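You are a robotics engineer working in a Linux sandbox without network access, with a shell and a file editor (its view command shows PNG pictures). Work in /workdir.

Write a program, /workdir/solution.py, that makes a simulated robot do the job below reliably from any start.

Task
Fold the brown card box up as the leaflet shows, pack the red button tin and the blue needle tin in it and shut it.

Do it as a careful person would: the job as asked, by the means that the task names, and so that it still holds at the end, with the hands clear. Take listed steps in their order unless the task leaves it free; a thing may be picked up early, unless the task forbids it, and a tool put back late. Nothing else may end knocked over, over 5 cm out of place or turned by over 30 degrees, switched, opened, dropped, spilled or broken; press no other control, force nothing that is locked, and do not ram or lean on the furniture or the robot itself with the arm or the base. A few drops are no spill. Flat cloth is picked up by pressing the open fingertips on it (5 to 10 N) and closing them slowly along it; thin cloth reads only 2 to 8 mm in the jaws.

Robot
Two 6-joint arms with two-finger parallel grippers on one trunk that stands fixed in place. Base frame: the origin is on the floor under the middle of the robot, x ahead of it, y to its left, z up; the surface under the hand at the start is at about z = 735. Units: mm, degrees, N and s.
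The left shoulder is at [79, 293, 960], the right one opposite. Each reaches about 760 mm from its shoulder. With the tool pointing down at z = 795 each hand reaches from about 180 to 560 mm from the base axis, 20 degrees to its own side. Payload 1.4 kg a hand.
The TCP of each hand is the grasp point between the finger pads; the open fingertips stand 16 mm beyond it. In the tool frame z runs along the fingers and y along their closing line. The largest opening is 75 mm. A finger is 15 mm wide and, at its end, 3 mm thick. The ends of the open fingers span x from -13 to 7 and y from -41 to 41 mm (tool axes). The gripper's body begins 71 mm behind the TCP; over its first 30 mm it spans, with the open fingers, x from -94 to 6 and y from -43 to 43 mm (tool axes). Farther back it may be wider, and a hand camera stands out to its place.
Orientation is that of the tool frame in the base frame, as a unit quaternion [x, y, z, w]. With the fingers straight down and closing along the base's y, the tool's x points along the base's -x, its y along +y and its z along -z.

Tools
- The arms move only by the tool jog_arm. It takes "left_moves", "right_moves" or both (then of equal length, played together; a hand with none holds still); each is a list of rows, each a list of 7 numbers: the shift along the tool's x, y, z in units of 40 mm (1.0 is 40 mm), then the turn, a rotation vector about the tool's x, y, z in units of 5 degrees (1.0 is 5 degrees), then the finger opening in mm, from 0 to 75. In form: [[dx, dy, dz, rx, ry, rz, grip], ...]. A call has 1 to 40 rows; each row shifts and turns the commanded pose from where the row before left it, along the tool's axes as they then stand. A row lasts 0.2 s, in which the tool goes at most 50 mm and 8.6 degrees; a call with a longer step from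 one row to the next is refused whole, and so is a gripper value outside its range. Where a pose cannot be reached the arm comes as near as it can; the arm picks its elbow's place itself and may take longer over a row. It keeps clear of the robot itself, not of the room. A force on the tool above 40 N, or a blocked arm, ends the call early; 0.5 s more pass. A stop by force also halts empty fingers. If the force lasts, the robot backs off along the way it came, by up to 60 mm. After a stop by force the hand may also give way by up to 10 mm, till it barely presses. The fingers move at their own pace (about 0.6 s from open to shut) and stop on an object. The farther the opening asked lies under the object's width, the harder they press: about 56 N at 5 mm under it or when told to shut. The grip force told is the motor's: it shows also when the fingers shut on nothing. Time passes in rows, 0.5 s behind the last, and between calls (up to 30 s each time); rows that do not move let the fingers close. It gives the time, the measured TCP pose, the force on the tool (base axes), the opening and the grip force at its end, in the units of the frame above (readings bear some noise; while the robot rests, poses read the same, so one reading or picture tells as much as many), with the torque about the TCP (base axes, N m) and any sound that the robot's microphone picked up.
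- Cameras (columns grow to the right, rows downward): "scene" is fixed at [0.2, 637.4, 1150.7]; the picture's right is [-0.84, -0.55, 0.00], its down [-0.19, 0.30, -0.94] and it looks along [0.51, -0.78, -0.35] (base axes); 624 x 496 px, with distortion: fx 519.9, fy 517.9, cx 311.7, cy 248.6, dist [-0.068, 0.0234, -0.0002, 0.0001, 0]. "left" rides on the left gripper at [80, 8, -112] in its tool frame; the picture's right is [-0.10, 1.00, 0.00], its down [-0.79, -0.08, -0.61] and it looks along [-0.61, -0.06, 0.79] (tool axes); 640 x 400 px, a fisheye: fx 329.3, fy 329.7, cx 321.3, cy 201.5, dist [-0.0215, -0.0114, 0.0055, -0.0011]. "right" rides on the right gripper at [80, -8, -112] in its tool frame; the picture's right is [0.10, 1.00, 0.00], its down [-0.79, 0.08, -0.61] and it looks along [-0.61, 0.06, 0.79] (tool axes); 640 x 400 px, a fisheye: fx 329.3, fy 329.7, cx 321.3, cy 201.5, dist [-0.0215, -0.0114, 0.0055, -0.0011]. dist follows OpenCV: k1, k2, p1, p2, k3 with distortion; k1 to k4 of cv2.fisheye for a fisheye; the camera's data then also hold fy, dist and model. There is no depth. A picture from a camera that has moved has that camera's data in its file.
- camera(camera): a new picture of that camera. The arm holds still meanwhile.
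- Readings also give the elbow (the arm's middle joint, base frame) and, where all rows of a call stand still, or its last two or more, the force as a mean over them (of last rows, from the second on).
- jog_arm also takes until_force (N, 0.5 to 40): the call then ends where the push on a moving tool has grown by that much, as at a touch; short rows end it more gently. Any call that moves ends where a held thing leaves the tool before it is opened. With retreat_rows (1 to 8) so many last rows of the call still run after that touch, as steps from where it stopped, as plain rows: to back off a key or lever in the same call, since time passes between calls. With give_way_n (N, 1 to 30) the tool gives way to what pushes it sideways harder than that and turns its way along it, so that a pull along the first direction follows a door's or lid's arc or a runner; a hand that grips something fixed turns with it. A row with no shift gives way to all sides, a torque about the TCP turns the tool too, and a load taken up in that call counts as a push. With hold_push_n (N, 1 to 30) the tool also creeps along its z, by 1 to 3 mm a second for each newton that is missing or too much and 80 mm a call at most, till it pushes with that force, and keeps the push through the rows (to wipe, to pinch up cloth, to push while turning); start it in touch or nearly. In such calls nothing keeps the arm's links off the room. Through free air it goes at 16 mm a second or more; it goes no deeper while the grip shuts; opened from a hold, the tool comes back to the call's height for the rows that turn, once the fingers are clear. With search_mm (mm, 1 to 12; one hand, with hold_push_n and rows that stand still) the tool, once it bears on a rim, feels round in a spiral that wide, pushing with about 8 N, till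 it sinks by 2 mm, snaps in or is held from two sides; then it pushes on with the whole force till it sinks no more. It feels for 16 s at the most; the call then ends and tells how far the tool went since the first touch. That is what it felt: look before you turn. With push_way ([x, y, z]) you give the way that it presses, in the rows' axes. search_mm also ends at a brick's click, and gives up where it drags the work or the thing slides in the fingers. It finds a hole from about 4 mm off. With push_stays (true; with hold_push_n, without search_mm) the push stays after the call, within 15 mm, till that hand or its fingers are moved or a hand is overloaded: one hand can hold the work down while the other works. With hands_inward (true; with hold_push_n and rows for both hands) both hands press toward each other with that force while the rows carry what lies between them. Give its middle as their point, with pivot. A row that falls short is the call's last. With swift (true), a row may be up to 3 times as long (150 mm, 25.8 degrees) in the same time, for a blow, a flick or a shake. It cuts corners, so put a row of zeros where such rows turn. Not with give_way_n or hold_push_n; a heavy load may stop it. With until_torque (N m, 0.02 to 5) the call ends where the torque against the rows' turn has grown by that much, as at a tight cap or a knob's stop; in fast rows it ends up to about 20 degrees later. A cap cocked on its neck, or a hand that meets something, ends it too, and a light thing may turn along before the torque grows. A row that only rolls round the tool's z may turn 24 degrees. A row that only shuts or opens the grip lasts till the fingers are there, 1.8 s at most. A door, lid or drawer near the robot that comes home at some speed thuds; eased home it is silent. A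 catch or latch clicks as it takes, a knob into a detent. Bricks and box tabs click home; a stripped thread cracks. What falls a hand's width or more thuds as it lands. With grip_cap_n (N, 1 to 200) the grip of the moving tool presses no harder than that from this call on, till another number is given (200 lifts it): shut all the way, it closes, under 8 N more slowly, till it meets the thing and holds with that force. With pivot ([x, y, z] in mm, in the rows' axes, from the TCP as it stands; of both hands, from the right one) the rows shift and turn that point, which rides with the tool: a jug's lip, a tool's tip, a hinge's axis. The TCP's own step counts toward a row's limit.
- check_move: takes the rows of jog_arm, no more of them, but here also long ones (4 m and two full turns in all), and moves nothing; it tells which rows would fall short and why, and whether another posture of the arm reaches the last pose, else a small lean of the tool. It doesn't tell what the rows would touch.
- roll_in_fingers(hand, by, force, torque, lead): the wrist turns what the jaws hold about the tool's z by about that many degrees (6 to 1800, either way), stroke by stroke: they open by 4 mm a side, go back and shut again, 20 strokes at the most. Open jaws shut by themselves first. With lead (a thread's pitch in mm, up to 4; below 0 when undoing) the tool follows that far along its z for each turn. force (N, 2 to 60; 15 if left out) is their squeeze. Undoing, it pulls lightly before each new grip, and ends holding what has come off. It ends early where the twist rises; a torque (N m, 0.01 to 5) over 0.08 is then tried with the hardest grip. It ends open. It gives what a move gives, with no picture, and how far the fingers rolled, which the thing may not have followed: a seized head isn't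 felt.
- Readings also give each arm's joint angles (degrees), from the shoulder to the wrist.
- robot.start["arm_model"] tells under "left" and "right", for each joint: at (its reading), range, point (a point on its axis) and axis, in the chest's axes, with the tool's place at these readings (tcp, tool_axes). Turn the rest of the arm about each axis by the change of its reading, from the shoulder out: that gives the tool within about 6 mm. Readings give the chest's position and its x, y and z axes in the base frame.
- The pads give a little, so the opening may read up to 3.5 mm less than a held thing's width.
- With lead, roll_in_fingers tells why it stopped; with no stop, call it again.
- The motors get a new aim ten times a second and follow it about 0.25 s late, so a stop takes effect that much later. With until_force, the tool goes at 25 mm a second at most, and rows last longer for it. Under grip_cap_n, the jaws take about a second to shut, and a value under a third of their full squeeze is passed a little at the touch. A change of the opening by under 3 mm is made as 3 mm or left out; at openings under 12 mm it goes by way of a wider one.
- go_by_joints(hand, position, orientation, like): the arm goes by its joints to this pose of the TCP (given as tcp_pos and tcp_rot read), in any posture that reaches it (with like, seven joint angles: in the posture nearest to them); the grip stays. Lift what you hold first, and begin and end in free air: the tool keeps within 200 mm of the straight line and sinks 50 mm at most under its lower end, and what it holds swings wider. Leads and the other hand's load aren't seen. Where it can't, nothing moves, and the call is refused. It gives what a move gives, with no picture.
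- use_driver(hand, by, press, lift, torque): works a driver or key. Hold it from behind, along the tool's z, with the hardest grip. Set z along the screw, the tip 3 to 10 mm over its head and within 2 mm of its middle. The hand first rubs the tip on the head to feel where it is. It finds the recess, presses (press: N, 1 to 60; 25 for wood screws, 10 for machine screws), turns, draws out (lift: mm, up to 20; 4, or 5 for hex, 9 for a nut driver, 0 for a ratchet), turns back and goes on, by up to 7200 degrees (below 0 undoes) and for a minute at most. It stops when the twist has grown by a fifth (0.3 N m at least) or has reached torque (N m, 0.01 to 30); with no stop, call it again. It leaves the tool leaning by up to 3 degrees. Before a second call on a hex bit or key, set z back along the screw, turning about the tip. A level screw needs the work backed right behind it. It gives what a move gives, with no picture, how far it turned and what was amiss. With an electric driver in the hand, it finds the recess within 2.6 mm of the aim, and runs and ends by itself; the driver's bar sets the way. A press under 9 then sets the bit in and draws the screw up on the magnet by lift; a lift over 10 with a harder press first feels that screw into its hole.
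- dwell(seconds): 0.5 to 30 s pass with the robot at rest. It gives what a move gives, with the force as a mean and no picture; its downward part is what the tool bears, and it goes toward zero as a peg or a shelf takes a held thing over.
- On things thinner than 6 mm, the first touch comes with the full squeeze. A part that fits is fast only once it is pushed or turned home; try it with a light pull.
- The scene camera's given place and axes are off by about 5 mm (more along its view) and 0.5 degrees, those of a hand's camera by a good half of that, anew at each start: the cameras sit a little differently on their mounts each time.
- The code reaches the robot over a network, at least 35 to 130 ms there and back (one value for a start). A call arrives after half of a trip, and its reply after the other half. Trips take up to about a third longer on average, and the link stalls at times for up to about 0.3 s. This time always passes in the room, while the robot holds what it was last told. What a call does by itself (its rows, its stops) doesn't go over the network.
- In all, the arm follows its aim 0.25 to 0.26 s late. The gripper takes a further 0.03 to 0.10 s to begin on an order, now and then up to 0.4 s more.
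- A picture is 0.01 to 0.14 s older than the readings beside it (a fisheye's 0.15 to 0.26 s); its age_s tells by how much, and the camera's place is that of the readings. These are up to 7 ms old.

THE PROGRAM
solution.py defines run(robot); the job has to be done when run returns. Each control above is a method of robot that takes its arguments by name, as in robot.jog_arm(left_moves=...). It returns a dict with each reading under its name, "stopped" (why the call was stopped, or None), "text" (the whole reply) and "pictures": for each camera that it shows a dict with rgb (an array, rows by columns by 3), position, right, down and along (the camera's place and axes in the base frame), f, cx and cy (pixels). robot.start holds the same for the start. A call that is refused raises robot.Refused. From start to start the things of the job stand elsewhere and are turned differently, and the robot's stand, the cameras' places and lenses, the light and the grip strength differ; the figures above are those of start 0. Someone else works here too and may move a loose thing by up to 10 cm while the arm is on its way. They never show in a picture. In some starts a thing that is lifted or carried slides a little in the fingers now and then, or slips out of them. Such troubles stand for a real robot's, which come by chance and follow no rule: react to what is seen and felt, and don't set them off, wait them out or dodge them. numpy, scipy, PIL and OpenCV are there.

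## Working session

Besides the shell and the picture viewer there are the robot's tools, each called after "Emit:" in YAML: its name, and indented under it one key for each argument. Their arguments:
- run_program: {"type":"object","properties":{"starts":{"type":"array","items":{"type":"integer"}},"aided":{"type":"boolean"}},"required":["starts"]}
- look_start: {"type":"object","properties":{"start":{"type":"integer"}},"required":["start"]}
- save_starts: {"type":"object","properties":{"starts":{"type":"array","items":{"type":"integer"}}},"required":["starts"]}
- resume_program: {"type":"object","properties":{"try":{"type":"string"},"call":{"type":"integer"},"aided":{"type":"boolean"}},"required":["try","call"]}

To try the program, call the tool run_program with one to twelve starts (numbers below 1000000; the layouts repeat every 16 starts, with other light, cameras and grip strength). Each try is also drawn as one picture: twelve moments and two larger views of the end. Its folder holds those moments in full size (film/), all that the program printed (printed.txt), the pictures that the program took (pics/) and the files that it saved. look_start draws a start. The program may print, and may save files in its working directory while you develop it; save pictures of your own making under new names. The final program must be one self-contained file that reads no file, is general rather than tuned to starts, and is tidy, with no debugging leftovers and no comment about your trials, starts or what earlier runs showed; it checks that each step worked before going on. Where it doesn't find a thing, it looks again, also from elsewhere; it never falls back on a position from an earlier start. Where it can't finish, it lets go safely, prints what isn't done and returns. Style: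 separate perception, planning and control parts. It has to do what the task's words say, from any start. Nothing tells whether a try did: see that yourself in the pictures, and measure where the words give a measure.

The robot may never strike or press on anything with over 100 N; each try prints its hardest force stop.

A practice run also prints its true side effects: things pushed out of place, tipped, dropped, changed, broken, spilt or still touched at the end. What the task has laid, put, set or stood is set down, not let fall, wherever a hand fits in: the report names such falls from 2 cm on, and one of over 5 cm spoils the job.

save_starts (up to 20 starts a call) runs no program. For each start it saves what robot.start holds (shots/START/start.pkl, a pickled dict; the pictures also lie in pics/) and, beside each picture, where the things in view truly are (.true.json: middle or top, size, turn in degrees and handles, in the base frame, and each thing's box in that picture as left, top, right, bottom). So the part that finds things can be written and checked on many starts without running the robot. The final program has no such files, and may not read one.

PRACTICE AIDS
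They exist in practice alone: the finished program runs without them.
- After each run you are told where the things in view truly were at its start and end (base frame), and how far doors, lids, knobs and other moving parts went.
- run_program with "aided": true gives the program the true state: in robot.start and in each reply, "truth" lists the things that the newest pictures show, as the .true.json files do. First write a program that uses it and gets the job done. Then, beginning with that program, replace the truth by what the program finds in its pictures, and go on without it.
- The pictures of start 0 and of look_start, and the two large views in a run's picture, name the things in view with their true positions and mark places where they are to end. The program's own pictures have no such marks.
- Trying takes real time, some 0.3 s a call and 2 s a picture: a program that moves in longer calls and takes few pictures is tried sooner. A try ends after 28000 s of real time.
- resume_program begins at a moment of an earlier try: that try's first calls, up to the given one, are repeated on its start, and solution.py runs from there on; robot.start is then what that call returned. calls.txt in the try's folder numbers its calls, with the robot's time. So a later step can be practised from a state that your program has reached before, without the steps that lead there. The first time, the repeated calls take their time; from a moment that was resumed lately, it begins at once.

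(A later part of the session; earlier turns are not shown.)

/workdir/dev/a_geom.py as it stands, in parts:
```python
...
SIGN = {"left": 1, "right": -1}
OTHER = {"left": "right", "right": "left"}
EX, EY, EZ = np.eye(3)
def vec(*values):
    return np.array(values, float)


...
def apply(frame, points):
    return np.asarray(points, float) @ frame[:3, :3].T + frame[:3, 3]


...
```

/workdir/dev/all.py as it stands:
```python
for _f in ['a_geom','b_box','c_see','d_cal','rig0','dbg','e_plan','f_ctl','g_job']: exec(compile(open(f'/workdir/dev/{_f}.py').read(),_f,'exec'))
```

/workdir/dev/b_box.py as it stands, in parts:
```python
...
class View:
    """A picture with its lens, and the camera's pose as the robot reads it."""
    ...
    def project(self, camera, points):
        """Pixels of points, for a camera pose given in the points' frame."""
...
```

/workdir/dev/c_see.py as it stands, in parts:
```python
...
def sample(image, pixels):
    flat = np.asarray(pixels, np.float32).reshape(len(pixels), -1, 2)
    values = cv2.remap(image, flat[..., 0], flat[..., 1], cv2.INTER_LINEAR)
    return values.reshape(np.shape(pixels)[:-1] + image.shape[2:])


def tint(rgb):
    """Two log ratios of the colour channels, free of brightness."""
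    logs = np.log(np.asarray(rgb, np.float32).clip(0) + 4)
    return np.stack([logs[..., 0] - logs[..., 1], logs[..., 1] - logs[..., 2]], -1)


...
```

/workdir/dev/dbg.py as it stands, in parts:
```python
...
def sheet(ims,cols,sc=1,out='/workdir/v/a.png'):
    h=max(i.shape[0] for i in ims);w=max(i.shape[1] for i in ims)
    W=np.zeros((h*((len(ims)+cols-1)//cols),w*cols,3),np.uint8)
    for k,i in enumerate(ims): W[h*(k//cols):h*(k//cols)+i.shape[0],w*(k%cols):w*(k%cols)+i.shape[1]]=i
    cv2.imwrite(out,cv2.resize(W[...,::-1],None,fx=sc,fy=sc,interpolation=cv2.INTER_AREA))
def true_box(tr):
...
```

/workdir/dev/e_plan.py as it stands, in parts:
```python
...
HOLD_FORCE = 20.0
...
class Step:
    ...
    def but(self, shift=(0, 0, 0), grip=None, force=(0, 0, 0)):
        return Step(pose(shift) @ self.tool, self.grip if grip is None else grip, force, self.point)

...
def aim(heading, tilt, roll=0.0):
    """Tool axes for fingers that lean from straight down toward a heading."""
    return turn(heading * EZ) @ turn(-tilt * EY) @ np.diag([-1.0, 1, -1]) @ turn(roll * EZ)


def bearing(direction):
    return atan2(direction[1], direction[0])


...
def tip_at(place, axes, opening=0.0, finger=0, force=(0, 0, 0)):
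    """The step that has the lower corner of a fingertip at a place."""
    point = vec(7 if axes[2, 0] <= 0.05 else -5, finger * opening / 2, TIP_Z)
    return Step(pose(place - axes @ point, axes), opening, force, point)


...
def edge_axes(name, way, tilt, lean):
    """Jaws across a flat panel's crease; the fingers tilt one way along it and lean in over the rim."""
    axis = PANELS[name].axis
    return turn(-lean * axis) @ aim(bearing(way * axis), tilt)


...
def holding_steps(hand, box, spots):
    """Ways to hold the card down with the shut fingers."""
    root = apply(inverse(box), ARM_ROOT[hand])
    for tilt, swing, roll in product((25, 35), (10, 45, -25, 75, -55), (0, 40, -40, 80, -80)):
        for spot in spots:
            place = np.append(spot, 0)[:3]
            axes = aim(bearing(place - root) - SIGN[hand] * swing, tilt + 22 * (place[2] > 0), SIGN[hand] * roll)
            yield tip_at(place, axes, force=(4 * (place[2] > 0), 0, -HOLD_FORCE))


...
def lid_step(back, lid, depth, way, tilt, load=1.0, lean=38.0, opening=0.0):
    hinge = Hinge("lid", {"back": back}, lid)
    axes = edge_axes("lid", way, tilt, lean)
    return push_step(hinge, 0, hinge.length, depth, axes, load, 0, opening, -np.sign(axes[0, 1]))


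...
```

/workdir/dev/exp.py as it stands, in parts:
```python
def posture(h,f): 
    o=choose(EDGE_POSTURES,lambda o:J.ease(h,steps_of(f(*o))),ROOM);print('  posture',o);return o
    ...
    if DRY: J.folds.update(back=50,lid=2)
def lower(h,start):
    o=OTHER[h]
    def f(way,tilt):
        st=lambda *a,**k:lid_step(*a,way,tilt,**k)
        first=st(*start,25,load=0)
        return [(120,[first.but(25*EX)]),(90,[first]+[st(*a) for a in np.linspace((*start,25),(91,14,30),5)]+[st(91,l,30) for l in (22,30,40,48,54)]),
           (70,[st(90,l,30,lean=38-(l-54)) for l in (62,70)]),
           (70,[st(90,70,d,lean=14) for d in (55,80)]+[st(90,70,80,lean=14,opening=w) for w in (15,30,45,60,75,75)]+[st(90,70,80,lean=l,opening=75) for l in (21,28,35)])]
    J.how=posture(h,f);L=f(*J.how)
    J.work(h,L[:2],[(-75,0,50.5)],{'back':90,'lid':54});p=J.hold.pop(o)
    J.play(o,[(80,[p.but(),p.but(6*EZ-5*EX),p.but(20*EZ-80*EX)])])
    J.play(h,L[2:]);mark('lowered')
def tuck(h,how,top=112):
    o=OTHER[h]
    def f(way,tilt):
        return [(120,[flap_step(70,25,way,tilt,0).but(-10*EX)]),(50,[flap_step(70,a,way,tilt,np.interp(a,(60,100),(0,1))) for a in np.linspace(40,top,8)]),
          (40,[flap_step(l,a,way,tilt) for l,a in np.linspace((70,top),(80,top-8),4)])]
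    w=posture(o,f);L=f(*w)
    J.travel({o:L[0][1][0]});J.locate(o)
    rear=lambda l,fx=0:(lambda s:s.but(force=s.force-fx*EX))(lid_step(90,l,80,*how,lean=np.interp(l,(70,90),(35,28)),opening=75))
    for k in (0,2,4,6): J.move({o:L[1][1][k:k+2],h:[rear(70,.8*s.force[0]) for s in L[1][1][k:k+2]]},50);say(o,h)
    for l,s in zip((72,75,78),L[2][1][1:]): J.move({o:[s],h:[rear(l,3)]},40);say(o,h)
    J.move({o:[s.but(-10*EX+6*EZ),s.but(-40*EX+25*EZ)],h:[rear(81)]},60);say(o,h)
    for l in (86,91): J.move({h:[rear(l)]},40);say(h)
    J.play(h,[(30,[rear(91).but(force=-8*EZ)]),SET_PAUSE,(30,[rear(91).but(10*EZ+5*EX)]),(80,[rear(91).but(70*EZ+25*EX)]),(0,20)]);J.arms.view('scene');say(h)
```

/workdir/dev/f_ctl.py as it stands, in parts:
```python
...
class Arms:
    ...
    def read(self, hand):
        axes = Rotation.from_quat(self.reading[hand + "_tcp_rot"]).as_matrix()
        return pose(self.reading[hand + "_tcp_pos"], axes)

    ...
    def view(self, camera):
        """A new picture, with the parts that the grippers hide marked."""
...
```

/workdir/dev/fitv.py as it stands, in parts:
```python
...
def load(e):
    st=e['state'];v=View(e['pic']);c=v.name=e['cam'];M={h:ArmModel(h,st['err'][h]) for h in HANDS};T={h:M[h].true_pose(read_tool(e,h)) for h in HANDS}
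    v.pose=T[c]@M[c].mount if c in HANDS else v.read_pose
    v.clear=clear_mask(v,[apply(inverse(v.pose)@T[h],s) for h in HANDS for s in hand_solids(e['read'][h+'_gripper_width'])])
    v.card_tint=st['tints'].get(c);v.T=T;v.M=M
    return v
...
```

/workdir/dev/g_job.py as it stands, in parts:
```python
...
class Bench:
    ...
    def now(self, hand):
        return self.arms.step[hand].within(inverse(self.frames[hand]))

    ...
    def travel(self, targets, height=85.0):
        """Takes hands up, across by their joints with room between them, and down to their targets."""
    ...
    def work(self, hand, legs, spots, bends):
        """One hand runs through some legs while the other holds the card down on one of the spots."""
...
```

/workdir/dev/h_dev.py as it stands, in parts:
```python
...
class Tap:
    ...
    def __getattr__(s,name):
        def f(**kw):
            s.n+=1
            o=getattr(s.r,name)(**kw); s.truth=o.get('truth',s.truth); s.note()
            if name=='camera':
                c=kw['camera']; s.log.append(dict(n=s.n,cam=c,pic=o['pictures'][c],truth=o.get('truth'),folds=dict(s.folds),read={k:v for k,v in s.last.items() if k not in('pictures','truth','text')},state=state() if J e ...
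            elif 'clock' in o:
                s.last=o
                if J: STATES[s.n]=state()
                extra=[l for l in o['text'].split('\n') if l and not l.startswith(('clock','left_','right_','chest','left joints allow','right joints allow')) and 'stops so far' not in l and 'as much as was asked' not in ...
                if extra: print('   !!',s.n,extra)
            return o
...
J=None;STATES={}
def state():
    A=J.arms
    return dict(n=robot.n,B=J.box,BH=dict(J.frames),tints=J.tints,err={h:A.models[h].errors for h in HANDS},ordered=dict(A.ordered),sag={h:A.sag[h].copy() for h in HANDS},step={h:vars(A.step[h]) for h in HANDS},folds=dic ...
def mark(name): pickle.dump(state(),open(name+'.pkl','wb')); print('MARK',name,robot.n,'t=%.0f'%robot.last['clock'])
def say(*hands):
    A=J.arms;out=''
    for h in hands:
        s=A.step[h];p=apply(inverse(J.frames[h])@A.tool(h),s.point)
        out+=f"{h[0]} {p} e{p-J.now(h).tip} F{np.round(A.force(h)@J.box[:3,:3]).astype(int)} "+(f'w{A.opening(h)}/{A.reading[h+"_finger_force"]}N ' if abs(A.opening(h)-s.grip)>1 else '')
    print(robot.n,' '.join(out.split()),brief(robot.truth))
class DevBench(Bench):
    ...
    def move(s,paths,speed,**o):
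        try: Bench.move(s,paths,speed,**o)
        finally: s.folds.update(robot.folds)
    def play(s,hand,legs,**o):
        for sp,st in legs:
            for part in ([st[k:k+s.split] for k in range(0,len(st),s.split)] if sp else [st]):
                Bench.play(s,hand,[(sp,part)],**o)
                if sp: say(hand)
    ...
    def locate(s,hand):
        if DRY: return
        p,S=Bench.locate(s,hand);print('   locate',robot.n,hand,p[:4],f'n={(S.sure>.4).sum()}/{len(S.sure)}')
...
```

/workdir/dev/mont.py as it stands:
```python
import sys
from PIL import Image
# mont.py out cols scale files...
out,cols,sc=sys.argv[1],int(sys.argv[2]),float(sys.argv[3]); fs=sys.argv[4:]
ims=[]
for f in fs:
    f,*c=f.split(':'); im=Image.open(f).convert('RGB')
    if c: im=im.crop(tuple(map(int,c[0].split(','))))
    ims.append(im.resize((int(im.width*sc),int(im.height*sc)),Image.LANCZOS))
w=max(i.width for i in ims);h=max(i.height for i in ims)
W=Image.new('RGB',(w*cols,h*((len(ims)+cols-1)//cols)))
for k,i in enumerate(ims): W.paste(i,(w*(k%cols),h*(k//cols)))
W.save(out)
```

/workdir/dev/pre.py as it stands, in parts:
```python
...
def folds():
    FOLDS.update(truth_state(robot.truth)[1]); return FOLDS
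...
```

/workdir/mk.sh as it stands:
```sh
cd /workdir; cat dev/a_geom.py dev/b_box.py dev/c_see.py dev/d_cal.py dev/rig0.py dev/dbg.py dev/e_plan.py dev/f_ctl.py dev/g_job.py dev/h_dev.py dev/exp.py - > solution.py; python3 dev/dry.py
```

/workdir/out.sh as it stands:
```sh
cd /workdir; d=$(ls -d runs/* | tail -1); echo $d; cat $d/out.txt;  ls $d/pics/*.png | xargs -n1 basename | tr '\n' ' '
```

Emit:
resume_program:
  try: "039_start1"
  call: 274
  aided: true

```text
start 1: the program ran to its end; ended at 500 s after 10 calls; force stops 0; side effects: kit box lid is still touched; kit box flap is still touched; picture: runs/041_start1/film.png
truly, at the start (base frame, mm): brown card box middle [425.0, -14.0, 736.0], turned -98.0 degrees; red button tin middle [391.0, 259.0, 744.0], turned -91.0 degrees; brown card box inside top [427.0, -14.0, 738.0], turned -98.0 degrees; blue needle tin middle [417.0, -256.0, 744.0], turned -70.0 degrees; small orange t-shirt middle [601.0, 568.0, 766.0], its own corners (two of the hem, then the upper outer ends) [[569.0, 557.0, 744.0], [595.0, 550.0, 736.0], [659.0, 482.0, 736.0], [574.0, 668.0, 737.0]], the middle of its top edge [645.0, 585.0, 737.0], 21% lying open; brown card box left front ear middle [337.0, 100.0, 736.0], turned to -0.0 degrees (shut 90.0, open 0.0); brown card box right front ear middle [310.0, -101.0, 736.0], turned to -0.0 degrees (shut 90.0, open 0.0); small folded t-shirt middle [408.0, 827.0, 766.0], turned -89.0 degrees
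truly, at the end (base frame, mm): brown card box middle [403.0, 81.0, 736.0], turned -156.0 degrees; red button tin middle [391.0, 259.0, 744.0], turned -91.0 degrees; blue needle tin middle [417.0, -256.0, 744.0], turned -70.0 degrees; brown card box wall top middle [373.0, 148.0, 786.0], turned to 85.3 degrees (shut 90.0, open 0.0); brown card box front wall middle [372.0, 151.0, 761.0], turned to 89.4 degrees (shut 90.0, open 0.0); brown card box lid middle [414.0, 57.0, 837.0], turned to 43.0 degrees (shut 90.0, open 0.0); brown card box inner wall middle [375.0, 145.0, 762.0], turned to 93.8 degrees (shut 90.0, open 0.0); brown card box lid flap middle [386.0, 120.0, 884.0], turned to 61.8 degrees (shut 90.0, open 0.0); brown card box right lid wing middle [342.0, 42.0, 827.0], turned to 89.5 degrees (shut 90.0, open 0.0); brown card box left lid wing middle [472.0, 100.0, 827.0], turned to 94.3 degrees (shut 90.0, open 0.0); brown card box back wall middle [435.0, 12.0, 761.0], turned to 90.7 degrees (shut 90.0, open 0.0); brown card box right side middle [334.0, 50.0, 761.0], turned to 89.9 degrees (shut 90.0, open 0.0); brown card box right back ear middle [387.0, -3.0, 761.0], turned to 96.7 degrees (shut 90.0, open 0.0); brown card box left back ear middle [477.0, 37.0, 761.0], turned to 95.2 degrees (shut 90.0, open 0.0); brown card box left side middle [473.0, 113.0, 761.0], turned to 90.0 degrees (shut 90.0, open 0.0)
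truly, parts that move: brown card box left front ear turns from 90 (shut) to 0 (open) degrees: -0 at the start, -0 to -0 on the way, -0 at the end; brown card box right front ear turns from 90 (shut) to 0 (open) degrees: -0 at the start, -0 to -0 on the way, -0 at the end; brown card box lid flap turns from 90 (shut) to 0 (open) degrees: 64.7 at the start, 61.8 to 64.7 on the way, 61.8 at the end; brown card box wall top turns from 90 (shut) to 0 (open) degrees: 85.3 at the start, 85.3 to 85.3 on the way, 85.3 at the end; brown card box front wall turns from 90 (shut) to 0 (open) degrees: 89.4 at the start, 89.4 to 89.4 on the way, 89.4 at the end; brown card box inner wall turns from 90 (shut) to 0 (open) degrees: 93.8 at the start, 93.8 to 93.8 on the way, 93.8 at the end; brown card box lid turns from 90 (shut) to 0 (open) degrees: 8.3 at the start, 8.3 to 43 on the way, 43 at the end; brown card box left lid wing turns from 90 (shut) to 0 (open) degrees: 94.3 at the start, 94.3 to 94.3 on the way, 94.3 at the end
```

```bash
cd /workdir; sh out.sh; d=runs/041_start1; python3 dev/mont.py v/a.png 2 1 $(ls $d/pics/*.png | tail -1) $(ls $d/film/11*):100,50,480,400
```

```text
runs/041_start1
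274 r [ 33.5 -1.3 157.5] e[-1.3 -1.3 3. ] F[1 2 2] <403 79 737 y-66 t0> back=91 flap=65 front=89 inner=94 lbe=95 ls=90 lw=94 lid=16 rbe=97 rs=90 rw=90 top=85
274 l [-98.3 -8.9 34.1] e[-23.3 -8.9 -16.4] F[-1 -1 0] 
275 r [ 16. -1.8 148.4] e[-0.2 -1.8 3.3] F[ 1 -1 1] <403 78 739 y-66 t2> lid=25
275 l [-99.2 -9.2 33.8] e[-24.2 -9.2 -16.7] F[ 0 -1 2] 
277 r [ 3. -1.9 138.2] e[-0.4 -1.9 2.2] F[2 1 2] <404 79 738 y-66 t1> lid=35
277 l [-99.2 -9.2 33.8] e[-24.2 -9.2 -16.7] F[-2 0 2] 
279 r [ -3.6 -1.1 130.9] e[ 1.7 -1.1 2.9] F[ 4 -3 4] <403 81 736 y-66 t0> lid=39
279 l [-101.1 -9.8 33. ] e[-26.1 -9.8 -17.5] F[-3 0 1] 
281 r [ -9.9 -2. 125.6] e[ 3.2 -2. 6.5] F[ 9 -5 9] flap=62 lid=43
281 l [-111.7 -12.7 28.2] e[-36.7 -12.7 -22.3] F[-7 1 0] 
331_right.png 334_left.png 336_left.png 338_left.png 340_left.png 341_right.png 
```

View /workdir/v/a.png

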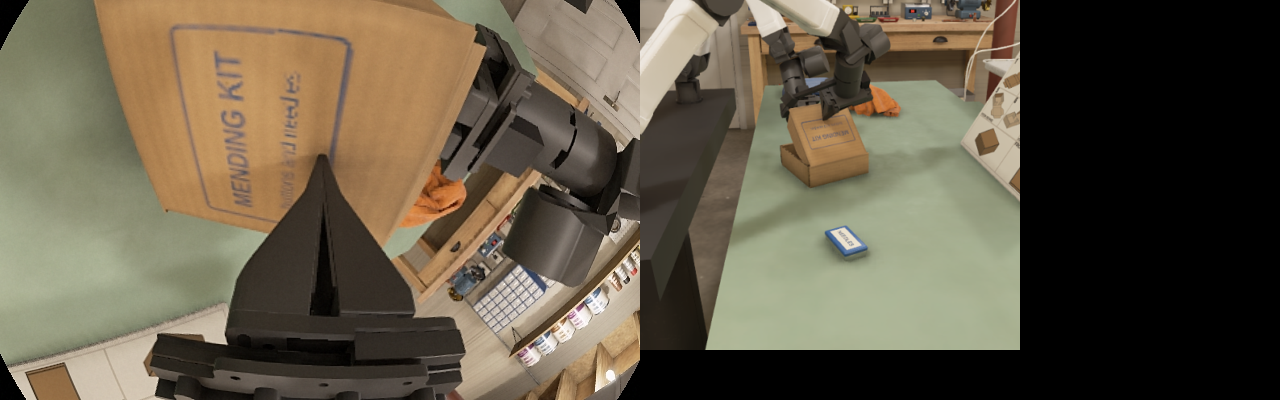

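```bash
cd /workdir
python3 - <<'E'
s=open('dev/e_plan.py').read()
s=s.replace('''            place = np.append(spot, 0)[:3]
            axes = aim(bearing(place - root) - SIGN[hand] * swing, tilt + 22 * (place[2] > 0), SIGN[hand] * roll)
            yield tip_at(place, axes, force=(4 * (place[2] > 0), 0, -HOLD_FORCE))''','''            place = vec(*spot, 0)
            axes = aim(bearing(place - root) - SIGN[hand] * swing, tilt, SIGN[hand] * roll)
            yield tip_at(place, axes, force=-HOLD_FORCE * EZ)''')
open('dev/e_plan.py','w').write(s)
s=open('dev/exp.py').read()
a=s.index("    J.work(h,L[:2],[(-75");b=s.index("def tuck")
s=s[:a]+'''    p=tip_at(vec(-80,0,35),edge_axes('front',1,15,42))
    J.travel({h:L[0][1][0],o:p.but(-20*EX)});J.locate(o);J.play(o,[(60,[p])])
    J.play(h,L[1:]);mark('lowered')
'''+s[b:]
s=s.replace("J.travel({o:L[0][1][0]});J.locate(o)","p=J.now(o);J.move({o:[p.but(-30*EX),p.but(-30*EX+50*EZ),L[0][1][0]]},80)")
open('dev/exp.py','w').write(s)
s=open('dev/h_dev.py').read()
s=s.replace("state=state() if J else None))","state=state() if J else None))\n                if J: STATES[s.n]=state()")
open('dev/h_dev.py','w').write(s)
E
sh mk.sh <<'E'
RESUME='038_start1/raised'
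def main():
    J.folds.update(back=41,lid=8)
    lower('right',(41,8));tuck('right',J.how)
E
```

```text
  posture (-1, 25)
MARK lowered 275 t=16
  posture (1, 15)
```

Emit:
resume_program:
  try: "038_start1"
  call: 268
  aided: true

```text
start 1: the program ran to its end; ended at 545 s after 25 calls; force stops 0; side effects: kit box flap is still touched; picture: runs/042_start1/film.png
truly, at the start (base frame, mm): brown card box middle [425.0, -14.0, 736.0], turned -98.0 degrees; red button tin middle [391.0, 259.0, 744.0], turned -91.0 degrees; brown card box inside top [427.0, -14.0, 738.0], turned -98.0 degrees; blue needle tin middle [417.0, -256.0, 744.0], turned -70.0 degrees; small orange t-shirt middle [601.0, 568.0, 766.0], its own corners (two of the hem, then the upper outer ends) [[569.0, 557.0, 744.0], [595.0, 550.0, 736.0], [659.0, 482.0, 736.0], [574.0, 668.0, 737.0]], the middle of its top edge [645.0, 585.0, 737.0], 21% lying open; brown card box left front ear middle [337.0, 100.0, 736.0], turned to -0.0 degrees (shut 90.0, open 0.0); brown card box right front ear middle [310.0, -101.0, 736.0], turned to -0.0 degrees (shut 90.0, open 0.0); small folded t-shirt middle [408.0, 827.0, 766.0], turned -89.0 degrees
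truly, at the end (base frame, mm): brown card box middle [438.0, -12.0, 737.0], turned -163.0 degrees; red button tin middle [391.0, 259.0, 744.0], turned -91.0 degrees; brown card box inside top [438.0, -14.0, 738.0], turned -163.0 degrees; blue needle tin middle [417.0, -256.0, 744.0], turned -70.0 degrees; brown card box lid middle [443.0, -28.0, 816.0], turned to 70.0 degrees (shut 90.0, open 0.0); brown card box lid flap middle [420.0, 46.0, 862.0], turned to -22.2 degrees (shut 90.0, open 0.0); brown card box left lid wing middle [507.0, 3.0, 801.0], turned to 93.1 degrees (shut 90.0, open 0.0); brown card box right lid wing middle [370.0, -38.0, 801.0], turned to 89.5 degrees (shut 90.0, open 0.0); brown card box wall top middle [417.0, 58.0, 786.0], turned to 85.3 degrees (shut 90.0, open 0.0); brown card box inner wall middle [418.0, 55.0, 762.0], turned to 93.8 degrees (shut 90.0, open 0.0); brown card box front wall middle [416.0, 62.0, 761.0], turned to 89.4 degrees (shut 90.0, open 0.0); brown card box left side middle [511.0, 10.0, 761.0], turned to 90.0 degrees (shut 90.0, open 0.0); brown card box right side middle [364.0, -34.0, 761.0], turned to 89.9 degrees (shut 90.0, open 0.0); brown card box back wall middle [460.0, -88.0, 761.0], turned to 84.4 degrees (shut 90.0, open 0.0); brown card box left back ear middle [506.0, -69.0, 761.0], turned to 89.2 degrees (shut 90.0, open 0.0); brown card box right back ear middle [412.0, -96.0, 761.0], turned to 89.4 degrees (shut 90.0, open 0.0)
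truly, parts that move: brown card box left front ear turns from 90 (shut) to 0 (open) degrees: -0 at the start, -0 to -0 on the way, -0 at the end; brown card box right front ear turns from 90 (shut) to 0 (open) degrees: -0 at the start, -0 to -0 on the way, -0 at the end; brown card box inner wall turns from 90 (shut) to 0 (open) degrees: 93.8 at the start, 93.8 to 93.8 on the way, 93.8 at the end; brown card box front wall turns from 90 (shut) to 0 (open) degrees: 89.4 at the start, 89.3 to 89.5 on the way, 89.4 at the end; brown card box wall top turns from 90 (shut) to 0 (open) degrees: 85.3 at the start, 85.3 to 85.3 on the way, 85.3 at the end; brown card box lid flap turns from 90 (shut) to 0 (open) degrees: 64.7 at the start, -69.8 to 64.8 on the way, -22.2 at the end; brown card box lid turns from 90 (shut) to 0 (open) degrees: 8.3 at the start, 8.3 to 95.6 on the way, 70 at the end; brown card box right side turns from 90 (shut) to 0 (open) degrees: 89.9 at the start, 89.9 to 89.9 on the way, 89.9 at the end
```

```bash
cd /workdir; sh out.sh
```

```text
runs/042_start1
  posture (-1, 25)
   locate 272 left [ 2.2  5.1 -2.9 -0.5] n=150/226
273 l [-80.2 0.6 36.5] e[-0.2 0.6 1.5] F[-2 -1 2] <408 68 737 y-66 t0> back=41 flap=65 front=89 inner=94 lbe=95 ls=90 lw=94 lid=8 rbe=97 rs=90 rw=90 top=85
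274 r [-14.9 0.3 117. ] e[1.1 0.3 2. ] F[ 1 -1 3] <402 61 758 y-72 t16> back=91 lid=58
275 r [-28. 0.1 90.5] e[1.1 0.1 1.4] F[ 3 -4 1] <398 67 737 y-73 t0> lid=70
276 r [11.3 7.1 92.3] e[-6.5 7.1 20.4] F[ 3 -4 20] <441 6 736 y-72 t0> back=88 flap=-69 lbe=89 lid=96 rbe=89
MARK lowered 276 t=502
  posture (1, 15)
278 l [-80.4 -1.6 87.5] e[-0.8 -1.6 -0. ] F[-2 -1 1] r [11.4 7.2 92.3] e[-6.5 7.2 20.4] F[ 4 -4 20] 
279 l [-74.7 -2. 80.4] e[-0.2 -2. -0. ] F[-1 0 2] r [10.9 7.1 92.4] e[-6.9 7.1 20.4] F[ 6 -3 22] 
280 l [-64.9 -0.6 78.8] e[ 3. -0.6 2.9] F[-1 -2 2] r [10.5 6.9 93.2] e[-7.3 6.9 21.2] F[ 7 -2 21] 
281 l [-53.3 0.5 80.9] e[6.9 0.5 7.1] F[-1 -1 2] r [ 8. 7.9 94. ] e[-9.9 7.9 22. ] F[ 3 -1 15] <442 10 736 y-72 t0>
282 l [-54.8 1.6 74.1] e[7.8 1.6 8.2] F[0 0 2] r [ 7.7 8.3 93.9] e[-10.1 8.3 21.3] F[ 4 -3 14] 
283 l [-56.5 2.1 66.3] e[8. 2.1 8.4] F[0 0 1] r [ 6.8 8.4 92.6] e[-9.9 8.4 23.1] F[ 6 -3 19] 
284 l [-58.4 1.8 57.7] e[7.5 1.8 8. ] F[1 0 2] r [ 6.1 8.6 91.1] e[-9.6 8.6 24.8] F[ 7 -7 22] 
285 l [-105.6 2.1 73.9] e[ 0.2 2.1 -0.7] F[ 1 1 -2] r [ 5.6 9. 87.5] e[-8.9 9. 27.1] F[ 7 -8 28] 
286 r [ 4.7 8.8 84.3] e[-9.2 8.8 26.6] F[ 6 -9 28] 
287 r [ 3.8 8.2 80.4] e[-9.6 8.2 28.2] F[ 8 -8 31] w73.8/0.0N 
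288 r [ 4.6 6.4 77. ] e[-8.8 6.4 24.8] F[ 6 -10 33] w73.8/0.1N 
290 r [ 4.8 10.4 87.2] e[-13.6 10.4 25. ] F[ 2 -5 17] <442 11 736 y-72 t0>
291 r [ 35.5 -0.3 121.7] e[-2.9 -0.3 -0.5] F[ 1 0 -2] <438 -12 736 y-73 t0> back=85 flap=-23 lid=71
293 r [ 35.9 0. 122.8] e[-2.5 0. 0.6] F[ 0 3 -2] <438 -12 737 y-73 t0>
323_right.png 327_left.png 350_scene.png 
```

```bash
cd /workdir
python3 - <<'E'
s=open('dev/exp.py').read()
a=s.index("def lower(");b=s.index("def tuck")
s=s[:a]+'''def lower(h,start):
    o=OTHER[h]
    def f(way,tilt):
        st=lambda b,l,d,w=0,load=1:lid_step(b,l,d,way,tilt,load,35,w)
        first=st(*start,25,load=0)
        return [(120,[first.but(25*EX)]),(90,[first]+[st(*a) for a in np.linspace((*start,25),(91,18,35),5)]),
           (70,[st(*a) for a in ((91,24,58,30),(91,30,80,60),(91,38,80,75),(91,46,80,75),(90,54,80,75))]),
           (40,[st(90,l,80,75) for l in (62,70)])]
    J.how=posture(h,f);L=f(*J.how)
    ax=edge_axes('front',1,15,40);p=tip_at(vec(-75,0,50.5),ax,8,-np.sign(ax[0,1]),(4,0,-14))
    J.travel({h:L[0][1][0],o:p.but(15*EZ)});J.locate(o);J.play(o,[(40,[p.but(),p])])
    J.play(h,L[1:3]);say(o)
    J.play(o,[(80,[p.but(),p.but(5*EZ-5*EX),p.but(10*EZ-40*EX)])])
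    J.play(h,L[3:]);J.arms.view(o);J.arms.view(h);J.arms.view('scene');mark('lowered')
'''+s[b:]
s=s.replace("[p.but(-30*EX),p.but(-30*EX+50*EZ),L[0][1][0]]","[p.but(30*EZ),L[0][1][0]]")
open('dev/exp.py','w').write(s)
E
sh mk.sh <<'E'
RESUME='038_start1/raised'
def main():
    J.folds.update(back=41,lid=8)
    lower('right',(41,8));tuck('right',J.how)
E
```

```text
  posture (-1, 25)
MARK lowered 279 t=17
  posture (1, 15)
```

Emit:
resume_program:
  try: "038_start1"
  call: 268
  aided: true

```text
start 1: the program ran to its end; ended at 545 s after 29 calls; force stops 0; side effects: none; picture: runs/043_start1/film.png
truly, at the start (base frame, mm): brown card box middle [425.0, -14.0, 736.0], turned -98.0 degrees; red button tin middle [391.0, 259.0, 744.0], turned -91.0 degrees; brown card box inside top [427.0, -14.0, 738.0], turned -98.0 degrees; blue needle tin middle [417.0, -256.0, 744.0], turned -70.0 degrees; small orange t-shirt middle [601.0, 568.0, 766.0], its own corners (two of the hem, then the upper outer ends) [[569.0, 557.0, 744.0], [595.0, 550.0, 736.0], [659.0, 482.0, 736.0], [574.0, 668.0, 737.0]], the middle of its top edge [645.0, 585.0, 737.0], 21% lying open; brown card box left front ear middle [337.0, 100.0, 736.0], turned to -0.0 degrees (shut 90.0, open 0.0); brown card box right front ear middle [310.0, -101.0, 736.0], turned to -0.0 degrees (shut 90.0, open 0.0); small folded t-shirt middle [408.0, 827.0, 766.0], turned -89.0 degrees
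truly, at the end (base frame, mm): brown card box middle [410.0, 67.0, 737.0], turned -157.0 degrees; red button tin middle [391.0, 259.0, 744.0], turned -91.0 degrees; blue needle tin middle [417.0, -256.0, 744.0], turned -70.0 degrees; brown card box wall top middle [381.0, 134.0, 786.0], turned to 85.2 degrees (shut 90.0, open 0.0); brown card box front wall middle [379.0, 137.0, 761.0], turned to 89.4 degrees (shut 90.0, open 0.0); brown card box inner wall middle [382.0, 131.0, 762.0], turned to 94.0 degrees (shut 90.0, open 0.0); brown card box lid flap middle [384.0, 126.0, 759.0], turned to 84.7 degrees (shut 90.0, open 0.0); brown card box back wall middle [441.0, -5.0, 761.0], turned to 87.6 degrees (shut 90.0, open 0.0); brown card box lid middle [413.0, 60.0, 782.0], turned to 95.0 degrees (shut 90.0, open 0.0); brown card box right back ear middle [394.0, -20.0, 761.0], turned to 89.4 degrees (shut 90.0, open 0.0); brown card box right lid wing middle [345.0, 34.0, 763.0], turned to 89.5 degrees (shut 90.0, open 0.0); brown card box right side middle [339.0, 36.0, 761.0], turned to 89.9 degrees (shut 90.0, open 0.0); brown card box left side middle [480.0, 97.0, 761.0], turned to 90.0 degrees (shut 90.0, open 0.0); card box leaflet middle [884.0, -18.0, 868.0], turned -89.0 degrees
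truly, parts that move: brown card box left front ear turns from 90 (shut) to 0 (open) degrees: -0 at the start, -0 to -0 on the way, -0 at the end; brown card box right front ear turns from 90 (shut) to 0 (open) degrees: -0 at the start, -0 to -0 on the way, -0 at the end; brown card box inner wall turns from 90 (shut) to 0 (open) degrees: 93.8 at the start, 93.8 to 94 on the way, 94 at the end; brown card box front wall turns from 90 (shut) to 0 (open) degrees: 89.4 at the start, 89.4 to 89.8 on the way, 89.4 at the end; brown card box wall top turns from 90 (shut) to 0 (open) degrees: 85.3 at the start, 85.1 to 85.3 on the way, 85.2 at the end; brown card box lid flap turns from 90 (shut) to 0 (open) degrees: 64.7 at the start, 64.7 to 101 on the way, 84.7 at the end; brown card box lid turns from 90 (shut) to 0 (open) degrees: 8.3 at the start, 8.2 to 95 on the way, 95 at the end; brown card box right side turns from 90 (shut) to 0 (open) degrees: 89.9 at the start, 89.9 to 89.9 on the way, 89.9 at the end
```

```bash
cd /workdir; sh out.sh
```

```text
runs/043_start1
  posture (-1, 25)
   locate 272 left [ 1.6  4.1 -1.9 -0.3] n=138/232
273 l [-74.1 -0.5 51. ] e[ 0.9 -0.5 0.5] F[-1 1 11] <409 66 736 y-66 t0> back=40 flap=65 front=90 inner=94 lbe=95 ls=90 lw=94 lid=8 rbe=97 rs=90 rw=90 top=85
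274 r [ 42.5 -2.2 155. ] e[-1.7 -2.2 2.5] F[ 1 -3 1] <409 66 737 y-66 t0> back=91 lid=20
275 r [24.7 -1.4 93.4] e[-3.3 -1.4 3.8] F[1 0 3] <409 66 736 y-66 t0> lid=52
275 l [-74.1 -0.5 51. ] e[ 0.9 -0.5 0.5] F[-1 0 11] 
276 l [-114.3 2.1 61.4] e[0.7 2.1 0.9] F[ 2 3 -2] 
277 r [16.4 -1.5 73.2] e[-1.4 -1.5 1.3] F[ 2 -5 2] <409 67 736 y-66 t0> lid=71
MARK lowered 280 t=503
  posture (1, 15)
282 l [-79.8 -0.8 88. ] e[-0.2 -0.8 0.5] F[0 1 0] r [16.5 -1.7 73.1] e[-1.4 -1.7 1.1] F[ 1 -4 4] 
283 l [-74.6 -1.9 80.7] e[-0.2 -1.9 0.2] F[-1 -2 2] r [15.8 -1.6 72.7] e[-2. -1.6 0.7] F[ 0 -3 2] <409 68 736 y-66 t0>
284 l [-68.5 -1.4 76.6] e[-0.6 -1.4 0.6] F[-2 -1 4] r [15.7 -1.5 72.4] e[-2.1 -1.5 0.5] F[ 2 -3 2] flap=82 lid=73
285 l [-59.9 0.1 74.9] e[0.3 0.1 1.1] F[-4 1 2] r [16.6 -1.5 72.5] e[-1.2 -1.5 0.5] F[4 1 3] back=86 flap=98 lid=77
286 l [-59.5 0.5 69.8] e[3.1 0.5 3.9] F[-2 -1 3] r [16.8 -1.4 71.5] e[-1. -1.4 -1.1] F[3 0 0] <410 67 736 y-66 t0> flap=101 lid=79 rbe=90
287 l [-59.9 1.4 62.4] e[4.5 1.4 4.5] F[-3 -1 3] r [16.3 -0.9 68.7] e[-0.4 -0.9 -0.7] F[ 3 -4 1] <410 67 736 y-67 t0> lid=82
288 l [-60.9 1.6 55.8] e[5. 1.6 6.2] F[-1 -1 2] r [16. -1.7 65.4] e[ 0.2 -1.7 -0.9] F[3 3 1] <411 66 736 y-67 t0> flap=98 lid=84
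289 l [-105.2 1.7 75. ] e[0.7 1.7 0.3] F[ 2 2 -3] r [14.6 -0.8 61.1] e[ 0.1 -0.8 0.8] F[ 1 -1 3] <410 68 736 y-67 t0> flap=91 lid=86
290 r [13.9 -1. 57.6] e[ 0. -1. -0.] F[ 1 -2 2] flap=90 lid=89
291 r [13.5 -1.2 53.1] e[ 0.1 -1.2 0.9] F[ 0 -2 3] flap=87 lid=93
292 r [16.2 -1.2 49.4] e[ 2.8 -1.2 -2.8] F[0 2 6] <410 67 736 y-67 t0> flap=85 lid=95
294 r [18.2 0.4 60.5] e[-0.2 0.4 -1.7] F[-2 0 -4] <410 67 737 y-67 t0>
295 r [ 38. 0.6 120.3] e[-0.4 0.6 -1.9] F[ 0 -1 -2] 
297 r [ 37.9 0.6 120.5] e[-0.5 0.6 -1.7] F[ 0 -1 -1] 
323_right.png 327_left.png 333_left.png 334_right.png 335_scene.png 353_scene.png 
```

```bash
cd /workdir
cat dev/t8.py; python3 dev/t8.py
```

```text
exec(open('/workdir/dev/all.py').read())
X,Y=np.meshgrid(np.arange(1000,100,-3.),np.arange(450,-450,-3.),indexing='ij')
P=np.dstack([X,Y,X*0+736])
ims=[]
for s in range(16):
    st=pickle.load(open(f'shots/{s}/start.pkl','rb'));v=View(st['pictures']['scene'])
    im=sample(v.rgb,v.project(v.read_pose,P)).copy()
    for x in range(200,1000,200):
        for y in range(-400,401,200): cv2.drawMarker(im,(int((450-y)/3),int((1000-x)/3)),(0,0,255),0,5)
    cv2.putText(im,str(s),(3,15),0,.5,(255,0,0),2); ims.append(im)
sheet(ims,4)
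```

View /workdir/v/a.png

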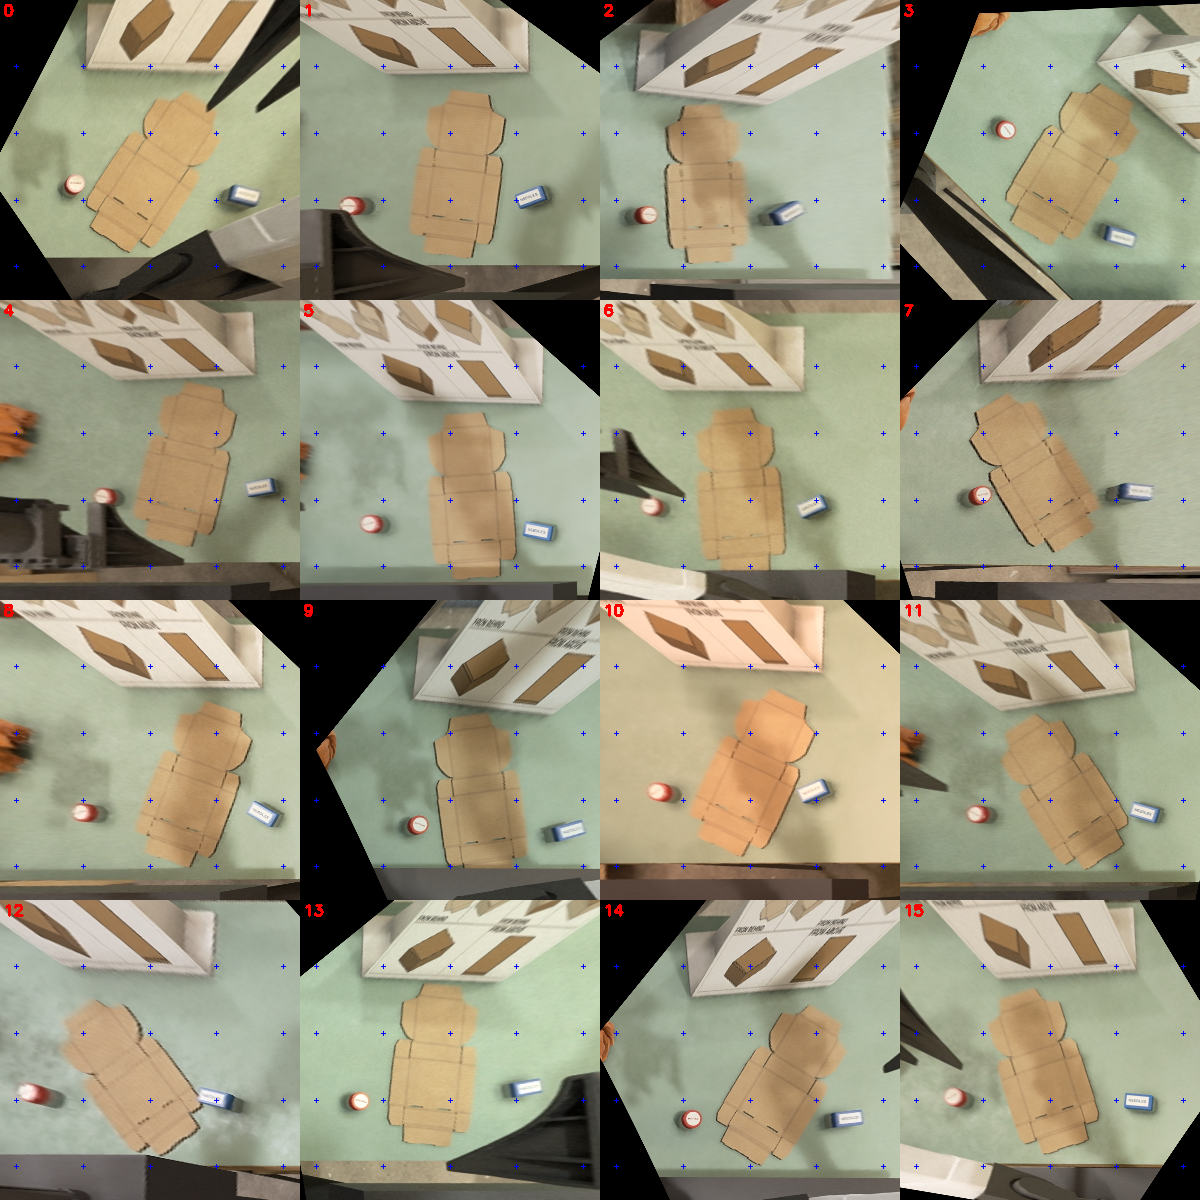

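```bash
cd /workdir; cat > dev/t11.py <<'E'
exec(open('/workdir/dev/all.py').read())
import json,glob
ims=[]
for s in range(16):
    st=pickle.load(open(f'shots/{s}/start.pkl','rb'));v=View(st['pictures']['scene'])
    tr=sum([json.load(open(f)) for f in glob.glob(f'shots/{s}/pics/*.true.json')],[]);T={t['name']:t for t in tr};B=true_box(list(T.values()))
    g=np.mgrid[-70:71:10,-70:71:10,0:1].reshape(3,-1).T
    c=np.median(tint(sample(v.rgb,v.project(v.read_pose,apply(B,g)))),0)
    t=np.median(tint(sample(v.rgb,v.project(v.read_pose,apply(B,np.r_[g*(1,.3,1)+(150,160,0),g*(1,.3,1)+(150,-160,0)])))),0)
    print(s,np.round(100*c).astype(int),np.round(100*t).astype(int),np.round(100*(c-t)).astype(int),T['brown card box']['centre'][2],st['chest position'],T['red button tin']['size'],T['blue needle tin']['size'],np.round(st['left_tcp_pos']).astype(int),np.round(st['right_tcp_pos']).astype(int))
    for n in ('red button tin','blue needle tin'):
        best=None
        for cam,p in st['pictures'].items():
            w=View(p);P=np.array(T[n]['centre'])+np.dstack([*np.mgrid[-50:50:.7,-50:50:.7],np.full((143,143),9.5)]);u=w.project(w.read_pose,P)
            if (u>0).all() and (u<w.rgb.shape[1::-1]).all() and (cam=='scene' or u[...,1].mean()<190) and (best is None or cam!='scene'): best=sample(w.rgb,u)
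        if s<8: ims.append(best if best is not None else np.zeros((143,143,3),np.uint8))
sheet(ims,8)
E
python3 dev/t11.py
```

```text
Traceback (most recent call last):
  File "/workdir/dev/t11.py", line 6, in <module>
    tr=sum([json.load(open(f)) for f in glob.glob(f'shots/{s}/pics/*.true.json')],[]);T={t['name']:t for t in tr};B=true_box(list(T.values()))
TypeError: can only concatenate list (not "dict") to list
```

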